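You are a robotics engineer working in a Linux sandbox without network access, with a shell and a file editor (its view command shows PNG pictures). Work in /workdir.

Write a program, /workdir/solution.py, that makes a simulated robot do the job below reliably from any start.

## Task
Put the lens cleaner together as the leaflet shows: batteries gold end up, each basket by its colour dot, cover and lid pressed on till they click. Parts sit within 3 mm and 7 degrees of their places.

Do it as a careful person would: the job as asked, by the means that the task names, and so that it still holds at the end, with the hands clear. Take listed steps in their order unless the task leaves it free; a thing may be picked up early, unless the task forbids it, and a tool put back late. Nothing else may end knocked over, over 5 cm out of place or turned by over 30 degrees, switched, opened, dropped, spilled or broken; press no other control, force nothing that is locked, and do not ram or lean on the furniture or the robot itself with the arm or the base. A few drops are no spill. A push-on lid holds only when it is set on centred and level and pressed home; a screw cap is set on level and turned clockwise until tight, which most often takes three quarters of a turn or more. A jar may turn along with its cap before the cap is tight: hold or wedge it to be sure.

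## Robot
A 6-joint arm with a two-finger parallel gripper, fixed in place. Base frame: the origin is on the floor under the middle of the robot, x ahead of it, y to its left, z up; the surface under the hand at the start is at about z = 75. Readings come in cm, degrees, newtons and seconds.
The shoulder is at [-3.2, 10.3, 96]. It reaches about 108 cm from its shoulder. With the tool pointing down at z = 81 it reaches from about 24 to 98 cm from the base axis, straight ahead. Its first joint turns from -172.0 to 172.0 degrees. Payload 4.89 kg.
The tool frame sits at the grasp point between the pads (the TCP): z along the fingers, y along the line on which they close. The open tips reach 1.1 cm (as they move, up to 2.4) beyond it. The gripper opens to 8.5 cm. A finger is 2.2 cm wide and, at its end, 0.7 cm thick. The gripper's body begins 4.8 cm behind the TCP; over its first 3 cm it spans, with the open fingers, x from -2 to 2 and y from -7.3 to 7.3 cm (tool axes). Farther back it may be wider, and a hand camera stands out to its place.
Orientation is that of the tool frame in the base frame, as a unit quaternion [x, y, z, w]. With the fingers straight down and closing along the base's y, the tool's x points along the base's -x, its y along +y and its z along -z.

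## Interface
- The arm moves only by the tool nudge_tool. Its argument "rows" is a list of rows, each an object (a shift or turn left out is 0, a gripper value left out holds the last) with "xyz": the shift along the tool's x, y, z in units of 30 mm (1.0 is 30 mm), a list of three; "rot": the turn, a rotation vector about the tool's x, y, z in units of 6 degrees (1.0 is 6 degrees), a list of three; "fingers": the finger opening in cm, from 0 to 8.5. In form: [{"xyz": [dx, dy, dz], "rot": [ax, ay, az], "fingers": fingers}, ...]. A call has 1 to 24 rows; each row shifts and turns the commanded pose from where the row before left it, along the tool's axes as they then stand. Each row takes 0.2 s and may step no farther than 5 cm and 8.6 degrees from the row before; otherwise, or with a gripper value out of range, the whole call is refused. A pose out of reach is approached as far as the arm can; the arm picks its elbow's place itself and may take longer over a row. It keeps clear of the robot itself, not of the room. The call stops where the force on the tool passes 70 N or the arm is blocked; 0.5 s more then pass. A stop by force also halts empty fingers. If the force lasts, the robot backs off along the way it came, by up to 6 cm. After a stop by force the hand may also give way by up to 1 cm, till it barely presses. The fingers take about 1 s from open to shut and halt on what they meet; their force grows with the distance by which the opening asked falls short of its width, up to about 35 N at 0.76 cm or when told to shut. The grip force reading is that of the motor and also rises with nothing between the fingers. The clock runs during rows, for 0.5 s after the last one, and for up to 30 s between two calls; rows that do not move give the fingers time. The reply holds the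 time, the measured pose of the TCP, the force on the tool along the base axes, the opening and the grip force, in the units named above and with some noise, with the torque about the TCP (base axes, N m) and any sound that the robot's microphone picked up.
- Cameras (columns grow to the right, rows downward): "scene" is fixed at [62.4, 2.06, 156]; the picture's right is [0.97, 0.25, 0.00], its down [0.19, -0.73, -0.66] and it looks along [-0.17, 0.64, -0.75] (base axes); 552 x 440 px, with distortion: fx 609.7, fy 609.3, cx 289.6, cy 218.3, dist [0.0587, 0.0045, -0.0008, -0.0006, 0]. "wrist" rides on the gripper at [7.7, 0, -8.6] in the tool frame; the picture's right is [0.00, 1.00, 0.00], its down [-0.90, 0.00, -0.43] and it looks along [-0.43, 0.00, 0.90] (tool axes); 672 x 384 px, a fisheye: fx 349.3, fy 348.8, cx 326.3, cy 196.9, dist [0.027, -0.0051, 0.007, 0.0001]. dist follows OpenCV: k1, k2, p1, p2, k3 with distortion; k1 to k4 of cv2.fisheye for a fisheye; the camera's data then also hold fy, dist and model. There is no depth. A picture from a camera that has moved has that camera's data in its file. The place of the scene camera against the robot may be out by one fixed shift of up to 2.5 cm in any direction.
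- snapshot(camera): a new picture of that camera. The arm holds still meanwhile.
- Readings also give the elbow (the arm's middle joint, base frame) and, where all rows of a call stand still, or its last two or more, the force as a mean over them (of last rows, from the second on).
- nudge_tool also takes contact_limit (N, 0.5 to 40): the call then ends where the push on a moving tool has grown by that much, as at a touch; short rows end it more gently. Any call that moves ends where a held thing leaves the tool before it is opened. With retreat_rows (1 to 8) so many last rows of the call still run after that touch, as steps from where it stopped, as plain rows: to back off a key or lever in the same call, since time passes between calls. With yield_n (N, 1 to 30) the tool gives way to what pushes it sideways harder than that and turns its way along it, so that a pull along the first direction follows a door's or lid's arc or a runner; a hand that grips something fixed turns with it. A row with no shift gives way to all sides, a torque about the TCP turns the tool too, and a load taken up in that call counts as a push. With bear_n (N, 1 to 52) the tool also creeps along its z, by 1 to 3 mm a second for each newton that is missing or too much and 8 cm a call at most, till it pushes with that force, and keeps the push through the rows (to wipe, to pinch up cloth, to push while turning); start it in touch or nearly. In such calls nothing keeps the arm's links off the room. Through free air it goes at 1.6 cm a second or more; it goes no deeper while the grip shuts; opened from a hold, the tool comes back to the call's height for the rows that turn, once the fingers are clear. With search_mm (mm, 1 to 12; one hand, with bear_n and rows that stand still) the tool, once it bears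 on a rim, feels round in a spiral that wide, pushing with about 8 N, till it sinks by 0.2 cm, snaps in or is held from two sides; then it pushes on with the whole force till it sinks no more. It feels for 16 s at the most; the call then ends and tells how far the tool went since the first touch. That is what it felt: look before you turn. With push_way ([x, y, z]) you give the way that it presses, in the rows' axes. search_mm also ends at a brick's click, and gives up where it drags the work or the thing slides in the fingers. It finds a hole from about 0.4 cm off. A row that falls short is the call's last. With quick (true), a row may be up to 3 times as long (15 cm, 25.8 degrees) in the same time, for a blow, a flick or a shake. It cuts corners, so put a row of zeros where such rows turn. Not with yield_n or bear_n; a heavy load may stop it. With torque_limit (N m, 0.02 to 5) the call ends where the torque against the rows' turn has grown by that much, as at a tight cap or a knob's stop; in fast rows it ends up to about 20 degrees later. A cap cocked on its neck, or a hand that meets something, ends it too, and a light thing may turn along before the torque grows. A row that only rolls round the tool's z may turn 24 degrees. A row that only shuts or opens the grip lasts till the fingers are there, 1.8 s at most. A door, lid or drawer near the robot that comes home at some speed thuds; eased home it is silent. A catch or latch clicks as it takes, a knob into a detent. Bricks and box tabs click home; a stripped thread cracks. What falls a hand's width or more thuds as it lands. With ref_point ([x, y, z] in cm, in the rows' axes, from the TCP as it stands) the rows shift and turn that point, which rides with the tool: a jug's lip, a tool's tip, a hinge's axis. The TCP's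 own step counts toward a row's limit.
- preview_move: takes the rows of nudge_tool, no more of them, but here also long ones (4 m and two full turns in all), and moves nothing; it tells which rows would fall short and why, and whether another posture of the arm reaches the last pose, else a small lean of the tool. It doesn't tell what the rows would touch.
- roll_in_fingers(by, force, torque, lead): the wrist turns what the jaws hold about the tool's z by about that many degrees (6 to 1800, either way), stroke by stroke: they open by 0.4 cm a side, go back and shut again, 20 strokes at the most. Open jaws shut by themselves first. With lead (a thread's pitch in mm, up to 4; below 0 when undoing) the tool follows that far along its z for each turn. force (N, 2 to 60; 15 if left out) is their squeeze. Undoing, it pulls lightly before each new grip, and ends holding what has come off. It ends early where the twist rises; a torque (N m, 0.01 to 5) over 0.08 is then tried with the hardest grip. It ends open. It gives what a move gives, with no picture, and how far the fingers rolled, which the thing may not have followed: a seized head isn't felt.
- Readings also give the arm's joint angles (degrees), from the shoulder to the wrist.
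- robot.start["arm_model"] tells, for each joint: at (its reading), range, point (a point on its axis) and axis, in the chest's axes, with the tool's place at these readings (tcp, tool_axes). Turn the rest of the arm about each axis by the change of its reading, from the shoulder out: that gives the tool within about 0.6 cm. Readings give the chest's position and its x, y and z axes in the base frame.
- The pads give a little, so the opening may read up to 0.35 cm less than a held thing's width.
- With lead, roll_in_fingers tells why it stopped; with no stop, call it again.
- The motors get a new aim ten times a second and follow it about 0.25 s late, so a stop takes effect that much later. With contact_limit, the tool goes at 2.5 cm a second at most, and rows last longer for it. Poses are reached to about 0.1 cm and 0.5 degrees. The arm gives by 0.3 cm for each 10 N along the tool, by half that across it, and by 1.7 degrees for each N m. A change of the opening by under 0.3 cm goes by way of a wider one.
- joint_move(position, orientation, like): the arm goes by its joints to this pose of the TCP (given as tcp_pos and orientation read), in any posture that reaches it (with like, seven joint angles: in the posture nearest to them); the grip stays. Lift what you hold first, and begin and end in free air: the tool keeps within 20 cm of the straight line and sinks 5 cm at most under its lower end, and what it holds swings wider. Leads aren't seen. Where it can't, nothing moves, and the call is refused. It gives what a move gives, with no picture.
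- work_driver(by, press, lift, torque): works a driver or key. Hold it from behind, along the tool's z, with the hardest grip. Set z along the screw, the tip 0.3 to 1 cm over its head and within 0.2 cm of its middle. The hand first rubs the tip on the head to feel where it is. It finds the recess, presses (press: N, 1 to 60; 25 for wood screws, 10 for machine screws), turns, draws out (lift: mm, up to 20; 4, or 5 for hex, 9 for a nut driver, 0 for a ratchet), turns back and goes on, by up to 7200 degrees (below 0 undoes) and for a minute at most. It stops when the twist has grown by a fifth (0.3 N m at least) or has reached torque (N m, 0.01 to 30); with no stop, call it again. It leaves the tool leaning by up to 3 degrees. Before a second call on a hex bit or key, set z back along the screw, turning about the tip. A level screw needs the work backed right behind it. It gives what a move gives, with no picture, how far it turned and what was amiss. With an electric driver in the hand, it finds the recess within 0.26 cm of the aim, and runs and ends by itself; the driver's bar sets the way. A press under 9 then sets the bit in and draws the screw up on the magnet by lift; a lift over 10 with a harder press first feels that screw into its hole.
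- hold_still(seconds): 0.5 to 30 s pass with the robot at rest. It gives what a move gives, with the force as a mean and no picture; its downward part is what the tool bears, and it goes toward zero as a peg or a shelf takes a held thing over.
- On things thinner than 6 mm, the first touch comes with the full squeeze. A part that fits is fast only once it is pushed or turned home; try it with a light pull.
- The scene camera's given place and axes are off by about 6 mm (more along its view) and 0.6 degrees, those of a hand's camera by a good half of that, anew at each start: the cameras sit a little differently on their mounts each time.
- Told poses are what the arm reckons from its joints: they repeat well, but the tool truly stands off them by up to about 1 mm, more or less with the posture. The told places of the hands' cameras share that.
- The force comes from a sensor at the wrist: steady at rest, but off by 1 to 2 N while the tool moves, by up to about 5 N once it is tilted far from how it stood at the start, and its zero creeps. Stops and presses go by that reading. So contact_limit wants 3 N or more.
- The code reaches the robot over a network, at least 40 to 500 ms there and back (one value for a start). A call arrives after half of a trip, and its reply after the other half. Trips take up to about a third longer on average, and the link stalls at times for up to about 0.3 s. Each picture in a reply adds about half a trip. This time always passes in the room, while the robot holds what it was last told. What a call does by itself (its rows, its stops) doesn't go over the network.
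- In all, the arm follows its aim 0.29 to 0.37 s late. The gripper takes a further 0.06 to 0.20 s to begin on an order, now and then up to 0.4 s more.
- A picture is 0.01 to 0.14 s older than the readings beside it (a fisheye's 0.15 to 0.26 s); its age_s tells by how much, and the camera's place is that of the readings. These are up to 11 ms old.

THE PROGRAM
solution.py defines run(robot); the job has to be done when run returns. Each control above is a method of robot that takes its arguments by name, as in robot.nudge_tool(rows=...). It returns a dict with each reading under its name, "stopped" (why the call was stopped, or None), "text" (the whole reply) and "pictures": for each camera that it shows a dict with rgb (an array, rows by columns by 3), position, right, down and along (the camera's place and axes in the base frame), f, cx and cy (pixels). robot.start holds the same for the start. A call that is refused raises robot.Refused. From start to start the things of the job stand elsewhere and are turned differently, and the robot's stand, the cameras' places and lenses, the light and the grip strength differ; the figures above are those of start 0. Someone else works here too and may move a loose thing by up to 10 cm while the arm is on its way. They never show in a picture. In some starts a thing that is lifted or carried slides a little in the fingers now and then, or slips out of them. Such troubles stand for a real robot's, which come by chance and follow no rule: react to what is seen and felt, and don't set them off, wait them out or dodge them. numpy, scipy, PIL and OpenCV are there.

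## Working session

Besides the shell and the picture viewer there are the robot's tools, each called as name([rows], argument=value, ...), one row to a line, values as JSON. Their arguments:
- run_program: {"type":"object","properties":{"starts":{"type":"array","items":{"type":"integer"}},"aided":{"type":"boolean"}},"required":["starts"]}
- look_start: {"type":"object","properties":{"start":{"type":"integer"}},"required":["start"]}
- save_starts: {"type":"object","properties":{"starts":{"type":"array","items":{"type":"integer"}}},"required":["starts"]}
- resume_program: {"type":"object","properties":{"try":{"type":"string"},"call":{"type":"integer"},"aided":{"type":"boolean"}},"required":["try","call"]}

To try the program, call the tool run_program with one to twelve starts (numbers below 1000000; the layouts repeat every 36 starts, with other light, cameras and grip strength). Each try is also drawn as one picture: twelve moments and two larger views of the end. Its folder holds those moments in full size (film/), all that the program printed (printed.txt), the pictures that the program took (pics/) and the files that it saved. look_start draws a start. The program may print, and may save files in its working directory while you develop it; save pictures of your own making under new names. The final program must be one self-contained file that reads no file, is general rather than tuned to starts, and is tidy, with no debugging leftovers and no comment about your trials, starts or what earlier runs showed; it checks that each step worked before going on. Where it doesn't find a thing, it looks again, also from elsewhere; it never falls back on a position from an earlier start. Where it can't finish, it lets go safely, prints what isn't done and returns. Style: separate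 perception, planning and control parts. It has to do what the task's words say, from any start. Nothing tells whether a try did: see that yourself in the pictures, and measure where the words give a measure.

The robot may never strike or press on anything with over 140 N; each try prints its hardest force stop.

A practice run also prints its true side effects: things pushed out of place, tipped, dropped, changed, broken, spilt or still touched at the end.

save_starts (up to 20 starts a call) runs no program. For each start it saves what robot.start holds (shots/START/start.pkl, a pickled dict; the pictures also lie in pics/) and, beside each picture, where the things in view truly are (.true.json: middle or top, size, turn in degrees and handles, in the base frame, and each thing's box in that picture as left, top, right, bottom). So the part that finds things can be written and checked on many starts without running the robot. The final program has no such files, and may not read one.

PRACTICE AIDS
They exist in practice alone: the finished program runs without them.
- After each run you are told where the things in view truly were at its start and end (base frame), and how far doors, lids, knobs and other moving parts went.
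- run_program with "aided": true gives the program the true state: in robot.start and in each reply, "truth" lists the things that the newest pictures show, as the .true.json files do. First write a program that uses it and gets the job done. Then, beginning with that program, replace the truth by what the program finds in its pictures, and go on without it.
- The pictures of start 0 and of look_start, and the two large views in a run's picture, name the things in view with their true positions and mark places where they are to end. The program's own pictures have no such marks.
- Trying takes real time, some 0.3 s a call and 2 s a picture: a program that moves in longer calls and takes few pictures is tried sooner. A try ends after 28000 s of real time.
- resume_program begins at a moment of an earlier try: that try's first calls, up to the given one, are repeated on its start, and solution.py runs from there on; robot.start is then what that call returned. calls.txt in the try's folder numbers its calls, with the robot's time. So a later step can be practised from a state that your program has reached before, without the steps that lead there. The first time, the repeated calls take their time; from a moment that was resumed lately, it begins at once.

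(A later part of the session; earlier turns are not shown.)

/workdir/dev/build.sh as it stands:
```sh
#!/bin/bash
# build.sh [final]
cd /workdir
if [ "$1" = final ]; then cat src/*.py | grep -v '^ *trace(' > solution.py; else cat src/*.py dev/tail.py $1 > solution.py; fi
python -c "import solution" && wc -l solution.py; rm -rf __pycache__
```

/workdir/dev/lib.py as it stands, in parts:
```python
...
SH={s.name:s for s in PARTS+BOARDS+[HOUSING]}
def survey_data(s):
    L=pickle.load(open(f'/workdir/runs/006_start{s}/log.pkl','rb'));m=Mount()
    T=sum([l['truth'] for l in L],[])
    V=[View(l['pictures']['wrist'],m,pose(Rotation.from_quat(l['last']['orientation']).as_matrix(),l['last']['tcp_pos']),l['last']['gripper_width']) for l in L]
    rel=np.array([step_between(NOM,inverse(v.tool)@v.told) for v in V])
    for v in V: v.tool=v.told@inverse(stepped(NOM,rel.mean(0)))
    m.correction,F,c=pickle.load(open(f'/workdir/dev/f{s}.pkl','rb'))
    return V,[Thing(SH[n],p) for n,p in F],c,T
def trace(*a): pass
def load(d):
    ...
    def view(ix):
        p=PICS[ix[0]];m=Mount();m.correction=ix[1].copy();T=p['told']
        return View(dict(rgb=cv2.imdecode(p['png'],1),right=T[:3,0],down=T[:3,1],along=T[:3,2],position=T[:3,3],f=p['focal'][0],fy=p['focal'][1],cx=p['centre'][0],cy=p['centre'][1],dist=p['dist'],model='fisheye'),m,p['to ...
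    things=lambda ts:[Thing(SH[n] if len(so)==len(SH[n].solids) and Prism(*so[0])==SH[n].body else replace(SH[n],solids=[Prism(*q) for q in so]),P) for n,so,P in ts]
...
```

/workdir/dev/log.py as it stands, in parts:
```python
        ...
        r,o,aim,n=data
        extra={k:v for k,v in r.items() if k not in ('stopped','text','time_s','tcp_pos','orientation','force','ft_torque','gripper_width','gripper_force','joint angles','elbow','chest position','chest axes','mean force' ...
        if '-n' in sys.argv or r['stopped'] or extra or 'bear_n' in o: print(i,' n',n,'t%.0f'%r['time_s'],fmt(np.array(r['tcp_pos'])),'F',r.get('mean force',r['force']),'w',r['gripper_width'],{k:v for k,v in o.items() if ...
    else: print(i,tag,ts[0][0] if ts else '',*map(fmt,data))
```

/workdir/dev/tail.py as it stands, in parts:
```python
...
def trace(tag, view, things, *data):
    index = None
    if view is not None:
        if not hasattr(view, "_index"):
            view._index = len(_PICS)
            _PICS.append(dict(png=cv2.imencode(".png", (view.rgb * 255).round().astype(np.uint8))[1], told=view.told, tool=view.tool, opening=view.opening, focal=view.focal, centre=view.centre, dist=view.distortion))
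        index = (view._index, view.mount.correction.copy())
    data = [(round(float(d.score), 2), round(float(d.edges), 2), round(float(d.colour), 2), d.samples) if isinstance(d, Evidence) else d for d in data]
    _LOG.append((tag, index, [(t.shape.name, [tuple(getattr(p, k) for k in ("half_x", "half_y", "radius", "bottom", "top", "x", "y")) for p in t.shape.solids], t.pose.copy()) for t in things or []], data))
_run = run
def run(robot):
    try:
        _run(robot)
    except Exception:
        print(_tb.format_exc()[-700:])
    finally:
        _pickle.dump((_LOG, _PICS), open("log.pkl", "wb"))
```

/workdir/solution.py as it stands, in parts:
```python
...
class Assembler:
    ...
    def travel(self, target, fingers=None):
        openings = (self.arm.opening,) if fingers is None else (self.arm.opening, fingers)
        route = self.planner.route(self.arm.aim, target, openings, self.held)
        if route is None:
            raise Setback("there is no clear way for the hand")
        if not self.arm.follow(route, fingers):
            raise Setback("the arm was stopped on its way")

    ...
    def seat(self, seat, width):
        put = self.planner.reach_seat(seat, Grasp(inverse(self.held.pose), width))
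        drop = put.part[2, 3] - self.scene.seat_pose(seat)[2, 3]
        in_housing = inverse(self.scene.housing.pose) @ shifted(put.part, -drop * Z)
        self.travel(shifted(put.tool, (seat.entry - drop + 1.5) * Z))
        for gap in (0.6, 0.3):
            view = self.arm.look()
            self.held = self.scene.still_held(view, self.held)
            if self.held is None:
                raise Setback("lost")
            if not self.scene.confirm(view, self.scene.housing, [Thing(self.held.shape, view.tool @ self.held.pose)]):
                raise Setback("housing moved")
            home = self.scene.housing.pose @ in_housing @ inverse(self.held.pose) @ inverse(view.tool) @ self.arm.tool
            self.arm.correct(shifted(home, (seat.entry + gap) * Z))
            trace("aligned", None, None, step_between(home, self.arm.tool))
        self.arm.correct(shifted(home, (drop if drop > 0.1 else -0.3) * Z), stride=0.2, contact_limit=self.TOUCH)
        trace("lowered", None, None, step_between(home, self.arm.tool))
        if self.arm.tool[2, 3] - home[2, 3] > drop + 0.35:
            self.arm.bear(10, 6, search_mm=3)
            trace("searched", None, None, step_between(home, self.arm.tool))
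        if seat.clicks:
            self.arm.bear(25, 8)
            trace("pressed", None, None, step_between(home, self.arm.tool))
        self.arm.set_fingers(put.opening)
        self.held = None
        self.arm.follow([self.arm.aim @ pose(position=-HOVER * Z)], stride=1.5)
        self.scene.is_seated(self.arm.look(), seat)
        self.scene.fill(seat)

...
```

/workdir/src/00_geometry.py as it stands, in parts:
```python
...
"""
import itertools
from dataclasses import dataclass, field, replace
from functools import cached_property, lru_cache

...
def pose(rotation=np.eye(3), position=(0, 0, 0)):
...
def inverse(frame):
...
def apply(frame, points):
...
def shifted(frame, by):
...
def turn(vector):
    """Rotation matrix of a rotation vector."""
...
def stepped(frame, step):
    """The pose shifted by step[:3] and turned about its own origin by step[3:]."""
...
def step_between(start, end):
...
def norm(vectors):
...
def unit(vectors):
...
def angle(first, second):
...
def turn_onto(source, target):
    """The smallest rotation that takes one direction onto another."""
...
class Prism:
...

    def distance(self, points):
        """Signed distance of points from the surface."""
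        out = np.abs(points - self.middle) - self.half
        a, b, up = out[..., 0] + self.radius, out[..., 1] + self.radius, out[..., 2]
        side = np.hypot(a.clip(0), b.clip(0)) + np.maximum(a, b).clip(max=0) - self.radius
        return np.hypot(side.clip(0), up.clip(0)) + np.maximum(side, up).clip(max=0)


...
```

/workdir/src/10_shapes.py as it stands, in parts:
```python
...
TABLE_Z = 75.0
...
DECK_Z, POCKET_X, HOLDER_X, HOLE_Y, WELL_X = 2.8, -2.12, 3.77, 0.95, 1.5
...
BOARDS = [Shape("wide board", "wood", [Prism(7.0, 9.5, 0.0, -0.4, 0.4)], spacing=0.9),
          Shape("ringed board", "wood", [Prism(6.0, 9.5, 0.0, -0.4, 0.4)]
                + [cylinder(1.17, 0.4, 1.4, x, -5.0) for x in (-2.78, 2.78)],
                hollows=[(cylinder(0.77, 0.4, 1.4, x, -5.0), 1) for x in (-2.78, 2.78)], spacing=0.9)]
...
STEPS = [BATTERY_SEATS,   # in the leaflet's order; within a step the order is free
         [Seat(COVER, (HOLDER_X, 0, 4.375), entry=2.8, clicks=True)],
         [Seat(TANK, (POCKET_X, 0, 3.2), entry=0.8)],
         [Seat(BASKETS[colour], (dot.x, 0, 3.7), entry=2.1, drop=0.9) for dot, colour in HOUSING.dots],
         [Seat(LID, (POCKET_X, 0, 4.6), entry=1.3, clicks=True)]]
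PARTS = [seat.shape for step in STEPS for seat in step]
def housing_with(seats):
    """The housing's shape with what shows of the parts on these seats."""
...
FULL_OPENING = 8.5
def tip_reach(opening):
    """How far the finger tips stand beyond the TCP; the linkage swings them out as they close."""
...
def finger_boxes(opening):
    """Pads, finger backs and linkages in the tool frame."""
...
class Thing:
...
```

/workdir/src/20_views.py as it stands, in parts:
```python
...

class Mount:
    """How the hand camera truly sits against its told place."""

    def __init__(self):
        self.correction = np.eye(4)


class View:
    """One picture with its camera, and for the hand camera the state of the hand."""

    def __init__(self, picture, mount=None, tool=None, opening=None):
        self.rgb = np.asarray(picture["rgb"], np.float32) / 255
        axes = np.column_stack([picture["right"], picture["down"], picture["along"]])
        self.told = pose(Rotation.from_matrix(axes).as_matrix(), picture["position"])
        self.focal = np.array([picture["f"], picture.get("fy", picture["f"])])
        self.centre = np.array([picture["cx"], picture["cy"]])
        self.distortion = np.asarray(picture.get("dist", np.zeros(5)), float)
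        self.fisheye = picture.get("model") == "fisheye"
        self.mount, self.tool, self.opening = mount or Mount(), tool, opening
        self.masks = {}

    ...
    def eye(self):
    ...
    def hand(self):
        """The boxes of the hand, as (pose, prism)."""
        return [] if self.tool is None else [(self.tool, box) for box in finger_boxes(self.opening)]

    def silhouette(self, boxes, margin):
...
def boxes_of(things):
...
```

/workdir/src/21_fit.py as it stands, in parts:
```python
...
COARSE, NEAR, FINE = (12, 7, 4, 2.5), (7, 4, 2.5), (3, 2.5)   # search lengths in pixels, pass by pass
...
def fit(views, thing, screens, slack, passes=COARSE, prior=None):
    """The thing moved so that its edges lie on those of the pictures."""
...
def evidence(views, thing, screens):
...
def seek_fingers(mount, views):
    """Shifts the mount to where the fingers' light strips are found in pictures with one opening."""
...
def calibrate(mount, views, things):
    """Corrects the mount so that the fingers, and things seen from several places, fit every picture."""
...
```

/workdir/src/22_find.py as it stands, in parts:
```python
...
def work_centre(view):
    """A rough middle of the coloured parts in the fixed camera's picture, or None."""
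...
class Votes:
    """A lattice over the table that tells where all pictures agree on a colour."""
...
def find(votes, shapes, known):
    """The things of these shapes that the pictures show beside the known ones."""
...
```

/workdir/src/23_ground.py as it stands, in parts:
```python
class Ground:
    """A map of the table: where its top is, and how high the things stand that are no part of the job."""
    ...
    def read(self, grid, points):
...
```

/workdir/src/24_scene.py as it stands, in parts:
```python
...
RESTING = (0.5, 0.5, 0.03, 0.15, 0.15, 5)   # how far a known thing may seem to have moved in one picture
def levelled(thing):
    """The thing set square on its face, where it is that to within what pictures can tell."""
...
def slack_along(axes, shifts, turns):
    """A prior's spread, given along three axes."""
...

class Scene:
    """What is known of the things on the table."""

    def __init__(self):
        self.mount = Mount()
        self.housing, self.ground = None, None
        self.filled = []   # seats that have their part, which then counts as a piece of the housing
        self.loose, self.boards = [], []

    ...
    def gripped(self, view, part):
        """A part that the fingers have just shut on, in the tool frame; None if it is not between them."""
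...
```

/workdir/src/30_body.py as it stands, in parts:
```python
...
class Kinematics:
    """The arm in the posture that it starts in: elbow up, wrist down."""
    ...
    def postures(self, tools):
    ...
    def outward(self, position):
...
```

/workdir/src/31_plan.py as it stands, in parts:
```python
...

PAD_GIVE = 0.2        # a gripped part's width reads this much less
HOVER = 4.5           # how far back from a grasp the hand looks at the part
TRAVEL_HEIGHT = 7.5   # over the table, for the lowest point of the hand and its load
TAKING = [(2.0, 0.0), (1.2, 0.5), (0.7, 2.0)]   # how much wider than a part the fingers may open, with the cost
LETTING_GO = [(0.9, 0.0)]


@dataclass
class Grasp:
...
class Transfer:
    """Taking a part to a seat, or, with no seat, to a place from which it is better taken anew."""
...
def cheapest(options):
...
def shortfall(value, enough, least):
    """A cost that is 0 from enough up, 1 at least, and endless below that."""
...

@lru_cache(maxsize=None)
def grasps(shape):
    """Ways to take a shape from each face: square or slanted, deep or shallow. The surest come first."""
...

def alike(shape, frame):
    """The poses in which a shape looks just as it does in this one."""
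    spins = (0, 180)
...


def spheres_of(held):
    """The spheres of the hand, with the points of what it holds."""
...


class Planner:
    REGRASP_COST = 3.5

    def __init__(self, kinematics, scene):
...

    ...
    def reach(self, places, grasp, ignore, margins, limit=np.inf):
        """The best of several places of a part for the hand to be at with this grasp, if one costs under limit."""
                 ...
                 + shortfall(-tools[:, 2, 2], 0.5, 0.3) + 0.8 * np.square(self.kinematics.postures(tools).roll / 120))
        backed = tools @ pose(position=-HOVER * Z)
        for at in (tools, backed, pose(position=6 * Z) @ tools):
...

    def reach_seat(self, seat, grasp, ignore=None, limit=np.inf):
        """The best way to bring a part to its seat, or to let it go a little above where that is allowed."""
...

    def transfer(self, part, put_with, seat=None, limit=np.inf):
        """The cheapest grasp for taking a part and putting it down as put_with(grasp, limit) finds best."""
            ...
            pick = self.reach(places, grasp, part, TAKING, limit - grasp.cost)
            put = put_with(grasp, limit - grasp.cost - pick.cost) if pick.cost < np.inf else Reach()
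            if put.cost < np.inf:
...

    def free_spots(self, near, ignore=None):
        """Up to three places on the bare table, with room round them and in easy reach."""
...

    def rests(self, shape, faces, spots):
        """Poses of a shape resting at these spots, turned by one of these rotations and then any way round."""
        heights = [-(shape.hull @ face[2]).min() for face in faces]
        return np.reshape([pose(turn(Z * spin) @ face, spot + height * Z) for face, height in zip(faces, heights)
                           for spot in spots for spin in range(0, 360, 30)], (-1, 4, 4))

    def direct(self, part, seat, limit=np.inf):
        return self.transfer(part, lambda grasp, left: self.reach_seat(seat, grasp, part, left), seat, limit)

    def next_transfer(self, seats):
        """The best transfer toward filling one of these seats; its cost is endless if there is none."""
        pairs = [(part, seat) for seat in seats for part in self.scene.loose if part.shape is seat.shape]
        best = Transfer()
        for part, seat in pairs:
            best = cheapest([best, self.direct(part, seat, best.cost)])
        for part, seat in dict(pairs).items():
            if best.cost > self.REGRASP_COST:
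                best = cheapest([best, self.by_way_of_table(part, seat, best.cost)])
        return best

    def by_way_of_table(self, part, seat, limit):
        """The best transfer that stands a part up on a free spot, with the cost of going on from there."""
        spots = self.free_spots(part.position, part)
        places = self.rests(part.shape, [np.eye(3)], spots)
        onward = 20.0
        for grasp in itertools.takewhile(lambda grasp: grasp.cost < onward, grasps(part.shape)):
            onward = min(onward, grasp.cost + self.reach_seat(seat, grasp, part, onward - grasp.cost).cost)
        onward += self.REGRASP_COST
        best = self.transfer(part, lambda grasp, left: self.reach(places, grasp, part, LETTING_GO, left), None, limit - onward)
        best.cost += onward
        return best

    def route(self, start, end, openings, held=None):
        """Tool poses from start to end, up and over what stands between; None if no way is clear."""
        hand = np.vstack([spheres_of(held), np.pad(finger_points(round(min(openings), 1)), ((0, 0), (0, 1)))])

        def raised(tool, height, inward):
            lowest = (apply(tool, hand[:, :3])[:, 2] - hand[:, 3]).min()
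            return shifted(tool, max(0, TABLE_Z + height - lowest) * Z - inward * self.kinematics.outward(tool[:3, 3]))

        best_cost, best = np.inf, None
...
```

```bash
cd /workdir; python - <<'E'
p='src/10_shapes.py';s=open(p).read()
s=s.replace("(dot.x, 0, 3.7), entry=2.1, drop=0.9","(dot.x, 0, 3.85), entry=1.95, drop=0.9").replace("(POCKET_X, 0, 4.6), entry=1.3","(POCKET_X, 0, 4.7), entry=1.4")
s=s.replace('''    def distance(self, points):
        local = apply(inverse(self.pose)''','''    def moved(self, frame):
        return Thing(self.shape, frame @ self.pose)

    def distance(self, points):
        local = apply(inverse(self.pose)''')
open(p,'w').write(s)

p='src/20_views.py';s=open(p).read()
s=s.replace("tool=None, opening=None):","tool=None, opening=None, load=None):")
s=s.replace("self.mount, self.tool, self.opening = mount or Mount(), tool, opening","self.mount, self.tool, self.opening, self.load = mount or Mount(), tool, opening, load")
s=s.replace('''        """The boxes of the hand, as (pose, prism)."""
        return [] if self.tool is None else [(self.tool, box) for box in finger_boxes(self.opening)]
''','''        """The boxes of the fingers, and of a load that is to be overlooked, as (pose, prism)."""
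        load = [self.load.moved(self.tool)] if self.load else []
        return [(self.tool, box) for box in finger_boxes(self.opening)] + boxes_of(load)
''')
s=s.replace('''        axes = np.column_stack([picture["right"], picture["down"], picture["along"]])
        self.told = pose(Rotation.from_matrix(axes).as_matrix(), picture["position"])
''','''        self.told = told_pose(picture)
''')
a=s.index("class Mount:");b=s.index("class View:")
s=s[:a]+'''def told_pose(picture):
    axes = np.column_stack([picture["right"], picture["down"], picture["along"]])
    return pose(Rotation.from_matrix(axes).as_matrix(), picture["position"])


class Mount:
    """How the hand camera sits: its told place on the tool, and its true place against the told one."""

    def __init__(self):
        self.samples = []
        self.correction = np.eye(4)

    def tool_at(self, picture, measured_tool):
        """The tool's pose at the moment of a picture; the first pictures teach the camera's told place."""
        if len(self.samples) < 7:
            self.samples.append(inverse(measured_tool) @ told_pose(picture))
        first = self.samples[0]
        on_tool = stepped(first, np.mean([step_between(first, sample) for sample in self.samples], axis=0))
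        return told_pose(picture) @ inverse(on_tool)


'''+s[b:]
open(p,'w').write(s)

p='src/31_plan.py';s=open(p).read()
s=s.replace("PAD_GIVE = 0.2        # a gripped part's width reads this much less\n","")
a=s.index("@lru_cache(maxsize=None)\ndef grasps");b=s.index("def alike")
s=s[:a]+'''def slanted(*slants):
    """Orientations of the tool that point down but for these slants about the closing axis, either way."""
    return [(abs(slant), turn(Y * (180 - slant))) for slant in sorted({*slants, *np.negative(slants)})]


def grasps_from(body, face):
    """Grasps of a body from the side that this rotation of its frame calls up."""
    half = np.abs(face.T) @ body.half
    on_a_line = body.is_round and abs(face[2, 1]) < 0.5
    if on_a_line:   # the inset is how far the tips reach past the middle of the grip
        styles = itertools.product(slanted(0, 8, 16, 25, 35, 45, 55, 65, 78, 90), (0.7, 0.3, -0.1), [0])
    else:
        styles = [*itertools.product(slanted(0, 8, 16, 25, 35, 45, 55, 65), [0.7], [0]),
                  *itertools.product(slanted(0), [0.7], (-0.8, 0.8))]
    for ((slant, rotation), inset, aside), depth in itertools.product(styles, (0.45, 0.95, 1.3, 1.8, 2.4, 3.0)):
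        grip = Z * (half[2] - depth + np.abs(rotation[2]) @ (1.1, 0, inset))
        on_pad = (np.outer(np.arange(-half[2], half[2], 0.02), Z) - grip) @ rotation
        touching = 0.02 * np.sum((np.abs(on_pad[:, 0]) < 1.1) & (on_pad[:, 2] < inset)) + 0.3 * (not on_a_line)
        cost = 5 * shortfall(touching, 1.55, 0.6) + slant / 150 + 0.5 * (0.7 - inset) + 0.1 * depth + 4 * abs(aside)
        if cost < np.inf and depth < 2 * half[2] + 0.3:
            tcp = grip + aside * half[0] * X + rotation[:, 2] * (inset - tip_reach(2 * half[1]))
            yield Grasp(pose(face, body.middle) @ pose(rotation, tcp), round(2 * half[1], 2), cost)


@lru_cache(maxsize=None)
def grasps(shape):
    """All ways to take a shape, the surest first."""
    if shape.is_round:
        faces = [turn(X * tip) for tip in (0, 90, 180)]
    else:
        faces = [face @ turn(Z * spin) for face in [np.eye(3), turn(X * 180)] + ON_A_SIDE for spin in (0, 90)]
    return sorted((grasp for face in faces for grasp in grasps_from(shape.body, face)), key=lambda grasp: grasp.cost)


'''+s[b:]
s=s.replace("LETTING_GO = [(0.9, 0.0)]\n","LETTING_GO = [(0.9, 0.0)]\nON_A_SIDE = [turn(axis * tip) for axis in (X, Y) for tip in (-90, 90)]\n")
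a=s.index("    def rests(self");b=s.index("    def route(self")
s=s[:a]+'''    def rests(self, shape, faces, spots):
        """Poses of a shape resting at these spots, turned by one of these rotations and then any way round."""
        return np.reshape([pose(turn(Z * spin) @ face, spot - (shape.hull @ face[2]).min() * Z)
                           for face in faces for spot in spots for spin in range(0, 360, 30)], (-1, 4, 4))

    def reach_table(self, shape, grasp, near):
        """The best way to put a held part on a free spot: upright if that can be done."""
        spots, options = self.free_spots(near), []
        for faces, extra in (([np.eye(3)], 0), (ON_A_SIDE, self.LYING_COST), ([turn(X * 180)], 2 * self.LYING_COST)):
            option = self.reach(self.rests(shape, faces, spots), grasp, None, LETTING_GO)
            options.append(replace(option, cost=option.cost + extra))
        return cheapest(options)

    def reach_top(self, seat):
        """The best way to set the finger tips on a part that is on its seat."""
        body, places = seat.shape.body, alike(seat.shape, self.scene.seat_pose(seat))
        opening = 1.5 * (body.half_x > 1)
        options = []
        for (_, rotation), spin in itertools.product(slanted(0, 12, 24), range(0, 180, 30)):
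            edge = tip_reach(opening) * Z - 1.1 * np.sign(round(rotation[2, 0], 6)) * X
            tool = pose(turn(Z * spin)) @ pose(rotation, body.top * Z - rotation @ edge)
            options.append(self.reach(places, Grasp(tool, opening), self.scene.housing, [(0.0, 0.0)]))
        return cheapest(options)

    def next_transfer(self, seats):
        """The best transfer toward filling one of these seats; its cost is endless if there is none."""
        pairs = [(part, seat) for seat in seats for part in self.scene.loose if part.shape is seat.shape]
        best = Transfer()
        for part, seat in pairs:
            best = cheapest([best, self.transfer(part, partial(self.reach_seat, seat, ignore=part), seat, best.cost)])
        for part, seat in dict(pairs).items():
            if best.cost > self.REGRASP_COST:
                best = cheapest([best, self.by_way_of_table(part, seat, best.cost)])
        return best

    def by_way_of_table(self, part, seat, limit):
        """The best transfer of a part to a free spot, with the cost of going on from there added."""
        seating = 20.0
        for grasp in itertools.takewhile(lambda grasp: grasp.cost < seating, grasps(part.shape)):
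            seating = min(seating, grasp.cost + self.reach_seat(seat, grasp, part, seating - grasp.cost).cost)
        best, spots = Transfer(), self.free_spots(part.position, part)
        for faces, extra in (([np.eye(3)], 0), (ON_A_SIDE, self.LYING_COST)):
            onward = seating + self.REGRASP_COST + extra
            put_with = partial(self.reach, self.rests(part.shape, faces, spots), ignore=part, margins=LETTING_GO)
            option = self.transfer(part, put_with, None, min(limit, best.cost) - onward)
            best = cheapest([best, replace(option, cost=option.cost + onward)])
        return best

'''+s[b:]
s=s.replace("    REGRASP_COST = 3.5\n","    REGRASP_COST = 3.5   # of putting a part down and taking it again\n    LYING_COST = 12.0    # of having to stand it up after that\n")
s=s.replace("put_with(grasp, limit - grasp.cost - pick.cost)","put_with(grasp, limit=limit - grasp.cost - pick.cost)")
open(p,'w').write(s)
p='src/00_geometry.py';s=open(p).read()
s=s.replace("cached_property, lru_cache","cached_property, lru_cache, partial")
open(p,'w').write(s)

p='src/24_scene.py';s=open(p).read()
a=s.index("class Scene:")
s=s[:a]+'''def gripped(view, part):
    """A part that the fingers have just shut on, in the tool frame; None if it is not between them."""
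    closing = view.tool[:3, 1]
    facing = part.pose[:3, np.abs(closing @ part.pose[:3, :3]).argmax()]
    squared = pose(turn_onto(facing * np.sign(facing @ closing), closing) @ part.pose[:3, :3],
                   part.position - ((part.position - view.tool[:3, 3]) @ closing) * closing)
    level = unit(np.cross(closing, Z))
    slack = slack_along(np.column_stack([level, closing, np.cross(level, closing)]), (0.2, 0.1, 0.015), (0.2, 0.2, 1))
    fitted = fit([view], Thing(part.shape, squared), [], slack, NEAR)
    trace("gripped", view, [fitted], np.kron(np.eye(2), view.tool[:3, :3].T) @ step_between(squared, fitted.pose), evidence([view], fitted, []))
    return still_held(view, fitted.moved(inverse(view.tool)))


def still_held(view, held):
    """The held part as it now sits in the fingers: as before, sunk, or turned. None if it is not seen there."""
    before, tool_axes = held.moved(view.tool), view.tool[:3, :3]
    options = [fit([view], before, [], slack_along(tool_axes, [0.003] * 3, [0.05] * 3), FINE),
               fit([view], before, [], (0.01, 0.01, 0.5, 1, 1, 1), COARSE),
               fit([view], before, [], slack_along(tool_axes, (0.3, 0.03, 0.3), (1, 15, 1)), COARSE)]
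    scores = np.array([evidence([view], option, []).score for option in options])
    best = (scores - (0, 0.06, 0.11)).argmax()
    trace("held%d" % best, view, [options[best]], step_between(held.pose, inverse(view.tool) @ options[best].pose), scores)
    return options[best].moved(inverse(view.tool)) if scores[best] > 0.4 else None


class Scene:
    """What is known of the things on the table and in the hand."""

    def __init__(self):
        self.mount = Mount()
        self.housing, self.ground = None, None
        self.filled = []      # seats that have their part, which then counts as a piece of the housing
        self.unpressed = []   # those of them whose part may not be home yet
        self.loose, self.boards = [], []
        self.held = None      # the part in the fingers, in the tool frame

    @property
    def things(self):
        return [self.housing] * bool(self.housing) + self.loose + self.boards

    @property
    def next_seats(self):
        """The empty seats of the first step that is not done."""
        return next(filter(None, ([seat for seat in step if seat not in self.filled] for step in STEPS)), [])

    @property
    def missing(self):
        """The shapes of the parts whose place is not known."""
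        shapes = list(PARTS)
        for known in self.filled + self.loose + [self.held] * bool(self.held):
            shapes.remove(known.shape)
        return shapes

    def screens(self, but=None):
        return boxes_of([thing for thing in self.things if thing is not but and thing.shape not in BOARDS])

    def seat_pose(self, seat):
        return self.housing.pose @ pose(position=seat.place)

    def set_filled(self, seats):
        self.filled = seats
        self.housing.shape = housing_with(seats)

    def survey(self, views, centre):
        """Finds everything anew in pictures from several places."""
        first = self.ground is None
        if first:
            seek_fingers(self.mount, views)
            calibrate(self.mount, views, [])
        votes = Votes(views, centre, 50)
        found = find(votes, [housing_with(self.filled)], [])
        self.housing, self.loose = next(iter(found), None), []
        if not found:
            return
        if first:
            calibrate(self.mount, views, found)
        self.loose = find(votes, sorted(self.missing, key=lambda shape: -shape.body.half_x), found)
        self.boards = find(votes, BOARDS[::-1], found + self.loose)
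        if first:
            calibrate(self.mount, views, found + self.loose)
        for thing in self.things:
            thing.pose = levelled(thing).pose
        self.ground = Ground(views, centre, self.things)
        self.adopt_parts_on_seats()

    def adopt_parts_on_seats(self):
        """Counts loose parts that stand in their seats as fitted, but yet to be pressed."""
        for seat, part in itertools.product(self.next_seats, list(self.loose)):
            off = inverse(self.seat_pose(seat)) @ part.pose
            if part.shape is seat.shape and norm(off[:2, 3]) < 0.2 and off[2, 3] < 0.65 and angle(off[:3, 2], Z) < 7:
                self.loose.remove(part)
                self.set_filled(self.filled + [seat])
                self.unpressed.append(seat)

    def confirm(self, view, thing):
        """Refines a known thing's pose from one picture; False if it is no longer there."""
        screens = self.screens(but=thing) + boxes_of([self.held.moved(view.tool)] if self.held else [])
        fitted = fit([view], thing, screens, RESTING, COARSE)
        proof = evidence([view], fitted, screens)
        trace("confirm", view, [fitted], step_between(thing.pose, fitted.pose), proof)
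        if proof.score > 0.5:
            thing.pose = fitted.pose
        return proof.score > 0.5

    def shows_seated(self, view, seat):
        """Whether a picture shows a part on its seat."""
        screens = boxes_of([Thing(housing_with([other for other in self.filled if other is not seat]), self.housing.pose)])
        expected = Thing(seat.shape, self.seat_pose(seat))
        fitted = fit([view], expected, screens, (0.008, 0.008, 0.03, 0.5, 0.5, 1), COARSE)
        off = step_between(expected.pose, fitted.pose)
        trace("seated", view, [fitted], off, evidence([view], fitted, screens))
        return evidence([view], fitted, screens).score > 0.42 and norm(off[:3]) < 0.3 and norm(off[3:]) < 6


'''
open(p,'w').write(s)
E
cat > src/40_arm.py <<'E'
# =============================================================================
# Control: the arm
# =============================================================================

class Setback(Exception):
    """A step did not go as planned."""


class Arm:
    """Moves the tool to poses in the base frame."""
    ROW_SHIFT, ROW_TURN, MOST_ROWS = 3.0, 6.0, 24
    GIVE = 0.03   # cm for each newton along the tool

    def __init__(self, robot):
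        self.robot, self.reading = robot, robot.start
        self.aim = self.tool   # the commanded pose, from which the next row goes on
        self.sounds = ""

    @property
    def tool(self):
        return pose(Rotation.from_quat(self.reading["orientation"]).as_matrix(), self.reading["tcp_pos"])

    @property
    def opening(self):
        return float(np.clip(self.reading["gripper_width"], 0, FULL_OPENING))

    def nudge(self, rows, **options):
        """Runs rows; False if they were cut short."""
        for first in range(0, len(rows), self.MOST_ROWS):
            try:
                self.reading = self.robot.nudge_tool(rows=rows[first:first + self.MOST_ROWS], **options)
            except self.robot.Refused as refusal:
                self.aim = self.tool
                raise Setback(f"a move was refused: {refusal}") from refusal
            self.sounds += str(self.reading.get("heard", ""))
            trace("nudge", None, None, {k: v for k, v in self.reading.items() if k not in ("truth", "pictures")}, options, self.aim, len(rows))
            if self.reading["stopped"]:
                self.aim = self.tool
                return False
        return True

    def rows_to(self, target, stride):
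        step = step_between(self.aim, target)
        count = int(max(norm(step[:3]) / stride, norm(step[3:]) / 8)) + 1
        rows = []
        for _ in range(count):
            shift, rotation = step.reshape(2, 3) @ self.aim[:3, :3] / count
            rows.append({"xyz": (shift / self.ROW_SHIFT).tolist(), "rot": (rotation / self.ROW_TURN).tolist()})
            self.aim = stepped(self.aim, step / count)
        return rows

    def follow(self, tools, fingers=None, stride=4.5, **options):
        """Goes through these poses and comes to rest; False if it did not get there."""
        rows = [row for tool in tools for row in self.rows_to(tool, stride)] + [{}, {}]
        if fingers is not None and abs(fingers - self.opening) > 0.3:
            rows[min(2, len(rows) - 3)]["fingers"] = float(fingers)
            rows += [{}] * (9 - len(rows))
        finished = self.nudge(rows, **options)
        off = step_between(self.aim, self.tool)
        self.aim = stepped(self.aim, off if norm(off[:3]) > 0.22 else off / 2)   # small misses are half friction
        return finished and norm(off[:3]) < 1.5

    def shift(self, by, **options):
        return self.follow([shifted(self.aim, by)], **options)

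    def set_fingers(self, opening):
        self.nudge([{"fingers": float(np.clip(opening, 0, FULL_OPENING))}, {}, {}])

    def press_down(self, force, **options):
        """Pushes straight down with a force, then eases off without moving."""
        self.nudge([{}] * 7, bear_n=force, push_way=(-self.aim[2, :3]).tolist(), **options)
        self.aim = shifted(self.tool, -self.GIVE * max(self.reading["force"][2], 0) * Z)
        self.follow([self.tool], stride=0.3)


E
cat > src/41_task.py <<'E'
# =============================================================================
# Control: the job
# =============================================================================

TOUCH, PRESS, FIRM_PRESS = 6.0, 16.0, 30.0   # newtons


class Assembler:
    MOST_SETBACKS, MOST_ACTIONS = 14, 70

    def __init__(self, robot):
        self.robot, self.arm, self.scene = robot, Arm(robot), Scene()
        self.planner = Planner(Kinematics(robot.start), self.scene)
        self.centre = None   # the rough middle of the work
        self.plan = None     # the transfer in hand

    def run(self):
        setbacks, lost = 0, True
        for _ in range(self.MOST_ACTIONS):
            try:
                if lost:
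                    self.survey(setbacks)
                    lost = False
                elif self.scene.held:
                    self.put()
                elif self.scene.unpressed:
                    self.press_home(self.scene.unpressed[0])
                elif self.scene.next_seats:
                    self.pick()
                else:
                    break
            except Setback as setback:
                print(f"Setback: {setback}.")
                trace("SETBACK", None, None, str(setback))
                setbacks, lost = setbacks + 1, True
                if setbacks > self.MOST_SETBACKS:
                    break
        self.finish()

    # ----- moving and looking -----

    def travel(self, target, fingers=None):
        openings = (self.arm.opening,) if fingers is None else (self.arm.opening, fingers)
        route = self.planner.route(self.arm.aim, target, openings, self.scene.held)
        if route is None:
            raise Setback("there is no clear way for the hand")
        arrived = self.arm.follow(route, fingers)
        self.check_grip()
        if not arrived:
            raise Setback("the arm was stopped on its way")

    def check_grip(self):
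        if self.scene.held and self.arm.opening < self.plan.grasp.width - 0.45:
            name, self.scene.held = self.scene.held.shape.name, None
            raise Setback(f"the {name} slipped out of the fingers")

    def look(self, load=None):
        picture = self.robot.snapshot(camera="wrist")["pictures"]["wrist"]
        return View(picture, self.scene.mount, self.scene.mount.tool_at(picture, self.arm.tool), self.arm.opening, load)

    def rise(self, height):
        self.arm.follow([self.planner.above(self.arm.aim, height)], stride=2.5)

    def locate_work(self):
        """Finds the work in the fixed camera's picture, swinging the arm out of the way if need be."""
        centre = work_centre(View(self.robot.start["pictures"]["scene"]))
        for swing in (-40, 80):
            if centre is None:
                self.travel(self.planner.swung(self.arm.aim, swing))
                centre = work_centre(View(self.robot.snapshot(camera="scene")["pictures"]["scene"]))
        if centre is None:
            raise Setback("the parts are not in sight")
        return centre

    def survey(self, variation):
        """Looks at the table from several places, and from more of them while something is missing."""
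        self.rise(31 if self.centre is None else 14)
        self.check_grip()
        if self.centre is None:
            self.centre = self.locate_work()
        views = []
        for tools in self.planner.survey_rounds(self.centre, variation):
            for tool in tools:
                self.travel(tool, None if self.scene.held else FULL_OPENING)
                views.append(self.look(self.scene.held))
                trace("look", views[-1], [])
            self.scene.survey(views, self.centre)
            trace("survey", views[4], self.scene.things, [s.name for s in self.scene.missing], len(self.scene.boards), self.centre)
            if self.scene.housing and not self.scene.missing:
                return
        if not self.scene.housing:
            raise Setback("the housing is not in sight")

    # ----- taking a part -----

    def plan_transfer(self):
        seats = self.scene.next_seats
        plan = self.planner.next_transfer(seats)
        if plan.part is None:
            trouble = "is not in sight" if seats[0].shape in self.scene.missing else "cannot be taken where it lies"
            raise Setback(f"the {seats[0].shape.name} {trouble}")
        return plan

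    def approach(self):
        """Brings the open hand over the next part, and plans its transfer on a close look."""
        plan = self.plan_transfer()
        for _ in range(3):
            self.travel(backed_off(plan.pick.tool, HOVER), plan.pick.opening)
            if not self.scene.confirm(self.look(), plan.part):
                raise Setback(f"the {plan.part.shape.name} is not where it was")
            earlier, plan = plan, self.plan_transfer()
            if close_together(earlier.pick.tool, plan.pick.tool):
                break
        self.travel(backed_off(plan.pick.tool, HOVER - 1), plan.pick.opening)
        return plan

    def pick(self):
        plan = self.plan = self.approach()
        name = plan.part.shape.name
        trace("plan", None, None, name, bool(plan.seat), plan.cost, plan.grasp.width, angle(plan.pick.tool[:3, 2], -Z), angle(plan.put.tool[:3, 2], -Z))
        if not self.arm.follow([plan.pick.tool], stride=0.4, contact_limit=TOUCH):
            if norm(step_between(self.arm.tool, plan.pick.tool)[:3]) > 0.35:
                self.draw_back()
                raise Setback(f"the fingers met something on their way to the {name}")
            self.arm.shift(0.12 * Z)
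        self.arm.set_fingers(plan.grasp.width - 1.0)
        if abs(self.arm.opening - plan.grasp.width) < 0.4:
            self.scene.held = gripped(self.look(), Thing(plan.part.shape, plan.pick.part))
        if not self.scene.held:
            self.let_go(plan.pick.opening)
            raise Setback(f"the fingers did not get a proper hold of the {name}")
        self.scene.loose.remove(plan.part)
        self.arm.shift(3 * Z, stride=1.5)
        self.check_grip()

    def draw_back(self):
        self.arm.follow([backed_off(self.arm.aim, HOVER)], stride=1.5)

    def let_go(self, opening):
        self.arm.set_fingers(opening)
        self.scene.held = None
        self.draw_back()

    # ----- putting a part in its place -----

    @property
    def grasp(self):
        return Grasp(inverse(self.scene.held.pose), self.plan.grasp.width)

    def put(self):
        if not (self.plan.seat and self.put_on_seat(self.plan.seat)):
            self.plan.seat = None
            self.put_on_table()

    def watch_held(self):
        """Takes a picture and notes how the part sits in the fingers; None if that cannot be made out."""
        self.check_grip()
        view = self.look()
        held = still_held(view, self.scene.held)
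        self.scene.held = held or self.scene.held
        return view if held else None

    def line_up(self, seat):
        """Brings the held part just over its seat. Gives the way to put it there, or None if there is none."""
        put = self.planner.reach_seat(seat, self.grasp)
        for _ in range(4):
            if put.cost > self.plan.put.cost + 8:
                return None
            self.travel(self.planner.over_seat(seat, put, seat.entry + 1.0))
            view = self.watch_held()
            if view is None:
                return None
            if not self.scene.confirm(view, self.scene.housing):
                raise Setback("the housing is not where it was")
            earlier, put = put, self.planner.reach_seat(seat, self.grasp)
            if put.tool is not None and close_together(earlier.tool, put.tool):
                self.arm.follow([self.planner.over_seat(seat, put, seat.entry + 0.4)])
                return put
        return None

    def lower(self, seat, put, feel):
        """Lowers the part into its seat, feeling round for the opening if told to. False if it is held up."""
        home = self.planner.over_seat(seat, put, 0)
        drop = put.tool[2, 3] - home[2, 3]
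        allowed = max(drop + 0.3, 0.75 if seat.clicks else 0.45)
        self.arm.follow([put.tool if drop > 0.1 else shifted(home, -0.3 * Z)], stride=0.2, contact_limit=TOUCH)
        self.check_grip()
        trace("lowered", None, None, step_between(home, self.arm.tool), drop)
        if feel and self.arm.tool[2, 3] - home[2, 3] > allowed:
            self.arm.press_down(TOUCH, search_mm=3)
            trace("searched", None, None, step_between(home, self.arm.tool))
        if self.arm.tool[2, 3] - home[2, 3] > allowed:
            return False
        for force in (PRESS, FIRM_PRESS) * seat.clicks:
            self.arm.press_down(force)
            trace("pressed", None, None, step_between(home, self.arm.tool), self.arm.sounds)
            if self.clicked:
                return True
        return not seat.clicks or self.arm.tool[2, 3] - home[2, 3] < 0.25

    @property
    def clicked(self):
        return "snap" in self.arm.sounds or "click" in self.arm.sounds

    def put_on_seat(self, seat):
        """Fits the held part; False if that cannot be done with the hold that the fingers have."""
        self.arm.sounds = ""
        for attempt in range(4):
            put = self.line_up(seat)
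            if put is None:
                return False
            if self.lower(seat, put, feel=attempt > 0):
                self.let_go(put.opening)
                self.check_seated(seat)
                self.scene.unpressed += [seat] * (seat.clicks and not self.clicked)
                return True
            self.arm.shift((self.planner.over_seat(seat, put, seat.entry + 1.0)[2, 3] - self.arm.aim[2, 3]) * Z, stride=0.5)
        return False

    def check_seated(self, seat):
        others = [other for other in self.scene.filled if other is not seat]
        self.scene.set_filled(others + [seat])
        view = self.look()
        if not (self.scene.confirm(view, self.scene.housing) and self.scene.shows_seated(view, seat)):
            self.scene.set_filled(others)
            raise Setback(f"the {seat.shape.name} is not on its seat")

    def press_home(self, seat):
        """Presses on a part with the finger tips."""
        top = self.planner.reach_top(seat)
        if top.tool is None:
            raise Setback(f"the top of the {seat.shape.name} is out of reach")
        self.travel(shifted(top.tool, HOVER * Z), top.opening)
        if not self.scene.confirm(self.look(), self.scene.housing):
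            raise Setback("the housing is not where it was")
        self.arm.follow([shifted(top.tool, -0.3 * Z)], stride=0.25, contact_limit=TOUCH)
        self.arm.press_down(FIRM_PRESS if seat.clicks else TOUCH)
        self.draw_back()
        self.scene.unpressed.remove(seat)
        self.check_seated(seat)

    def put_on_table(self):
        """Sets the held part down on a free spot, to be taken anew."""
        put = self.planner.reach_table(self.scene.held.shape, self.grasp, self.plan.put.part[:3, 3])
        if put.tool is None:
            raise Setback(f"there is no room to put the {self.scene.held.shape.name} down")
        self.travel(shifted(put.tool, 2 * Z))
        self.watch_held()
        self.arm.follow([shifted(put.part @ self.grasp.tool, 1.2 * Z)])
        self.set_down(1.7)

    def set_down(self, depth):
        """Lowers the held part till it touches, and lets go."""
        self.arm.shift(-depth * Z, stride=0.2, contact_limit=TOUCH - 2)
        self.check_grip()
        self.scene.loose.append(levelled(self.scene.held.moved(self.arm.tool)))
        self.let_go(self.arm.opening + 1.2)

    def finish(self):
        """Frees the hand, takes it clear of the work, and tells what is left undone."""
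        for action in (self.put_on_table, lambda: self.set_down(self.arm.tool[2, 3] - TABLE_Z)):
            with suppress(Setback):
                if self.scene.held:
                    action()
        with suppress(Setback):
            self.rise(22)
        undone = [seat.shape.name for step in STEPS for seat in step
                  if seat not in self.scene.filled or seat in self.scene.unpressed]
        print(f"Not done: {', '.join(undone)}." if undone else "The lens cleaner is put together.")


def run(robot):
    Assembler(robot).run()
E
python - <<'E'
p='/workdir/src/31_plan.py';s=open(p).read()
s=s.replace('''def spheres_of(held):''','''def backed_off(tool, distance):
    return tool @ pose(position=-distance * Z)


def close_together(first, second):
    step = step_between(first, second)
    return norm(step[:3]) < 1.2 and norm(step[3:]) < 18


def spheres_of(held):''')
s=s.replace("backed = tools @ pose(position=-HOVER * Z)","backed = backed_off(tools, HOVER)")
s=s.replace('''    def transfer(self''','''    def over_seat(self, seat, put, height):
        """The tool pose of a way to put a part, with the part this high over its seat."""
        return shifted(put.tool, (self.scene.seat_pose(seat)[2, 3] + height - put.part[2, 3]) * Z)

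    def transfer(self''')
s=s.replace('''    def route(self''','''    def above(self, tool, height):
        """The tool pose raised to a height over the table, and drawn in as far as the arm's reach demands."""
        tool = shifted(tool, max(0, TABLE_Z + height - tool[2, 3]) * Z)
        while self.kinematics.postures(tool[None]).stretch[0] < 0.8:
            tool = shifted(tool, -0.5 * self.kinematics.outward(tool[:3, 3]))
        return tool

    def polar(self, outward, swing, radius, height):
        """The upright tool pose at a radius from the arm's base, swung round from a direction."""
        return self.kinematics.tool_at(self.kinematics.base * [1, 1, 0] + radius * turn(Z * swing) @ outward + (TABLE_Z + height) * Z)

    def swung(self, tool, swing):
        return self.polar(self.kinematics.outward(tool[:3, 3]), swing, 40, 35)

    def survey_rounds(self, centre, variation):
        """Poses to look at the work from: six over it, then six more round it. Each variation lies a little aside."""
        middle = np.r_[centre - self.kinematics.base[:2], 0]
        nearer, sideways = 2.5 * (1 - np.cos(2.4 * variation)), 6 * np.sin(2.4 * variation)
        for stations in ([(20, -24, 24), (20, -5, 24), (20, 14, 24), (0, 14, 30), (0, -5, 30), (0, -24, 30)],
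                         [(-8, -38, 33), (14, -40, 30), (10, -14, 20), (10, 5, 20), (12, 30, 28), (-8, 4, 33)]):
            yield [self.polar(unit(middle), np.degrees((aside + sideways) / norm(middle)),
                              np.clip(norm(middle) - inward, 40, 80) - nearer, height) for inward, aside, height in stations]

    def route(self''')
open(p,'w').write(s)
p='/workdir/src/00_geometry.py';s=open(p).read()
s=s.replace("import itertools\n","import itertools\nfrom contextlib import suppress\n")
open(p,'w').write(s)
p='/workdir/dev/tail.py';s=open(p).read()
s=s.replace("dist=view.distortion))","dist=view.distortion, truth=_TRUTH[0], load=view.load and (view.load.shape.name, view.load.pose)))")
s=s.replace('''_run = run
''','''_run = run
_TRUTH = [None]
class _Proxy:
    def __init__(self, robot): self.r = robot
    def __getattr__(self, k): return getattr(self.r, k)
    def snapshot(self, **k):
        reply = self.r.snapshot(**k); _TRUTH[0] = reply.get("truth"); return reply
''').replace("_run(robot)","_run(_Proxy(robot))")
open(p,'w').write(s)
p='/workdir/dev/lib.py';s=open(p).read()
s=s.replace("        return View(dict(rgb=cv2.imdecode","        v=View(dict(rgb=cv2.imdecode").replace("m,p['tool'],p['opening'])","m,p['tool'],p['opening'],p.get('load') and Thing(SH[p['load'][0]],p['load'][1]));v.truth=p.get('truth');return v")
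open(p,'w').write(s)
p='/workdir/dev/log.py';s=open(p).read()
s=s.replace("not k.startswith('joints allow')","not k.startswith(('joints allow','stopped'))").replace("(r['stopped'] or '')[:110]","(r['stopped'] or '').replace('stopped in','').replace('the force on the tool changed by as much as was asked','TOUCH').split('; the commanded')[0][:110]")
open(p,'w').write(s)
E
python dev/t8.py 6 14; dev/build.sh
```

```text
== 6
1788 solution.py
Traceback (most recent call last):
  File "/workdir/dev/t8.py", line 18, in <module>
    if t.seat: sc.loose.remove(t.part);sc.fill(t.seat)
                                       ^^^^^^^
AttributeError: 'Scene' object has no attribute 'fill'. Did you mean: 'filled'?
```

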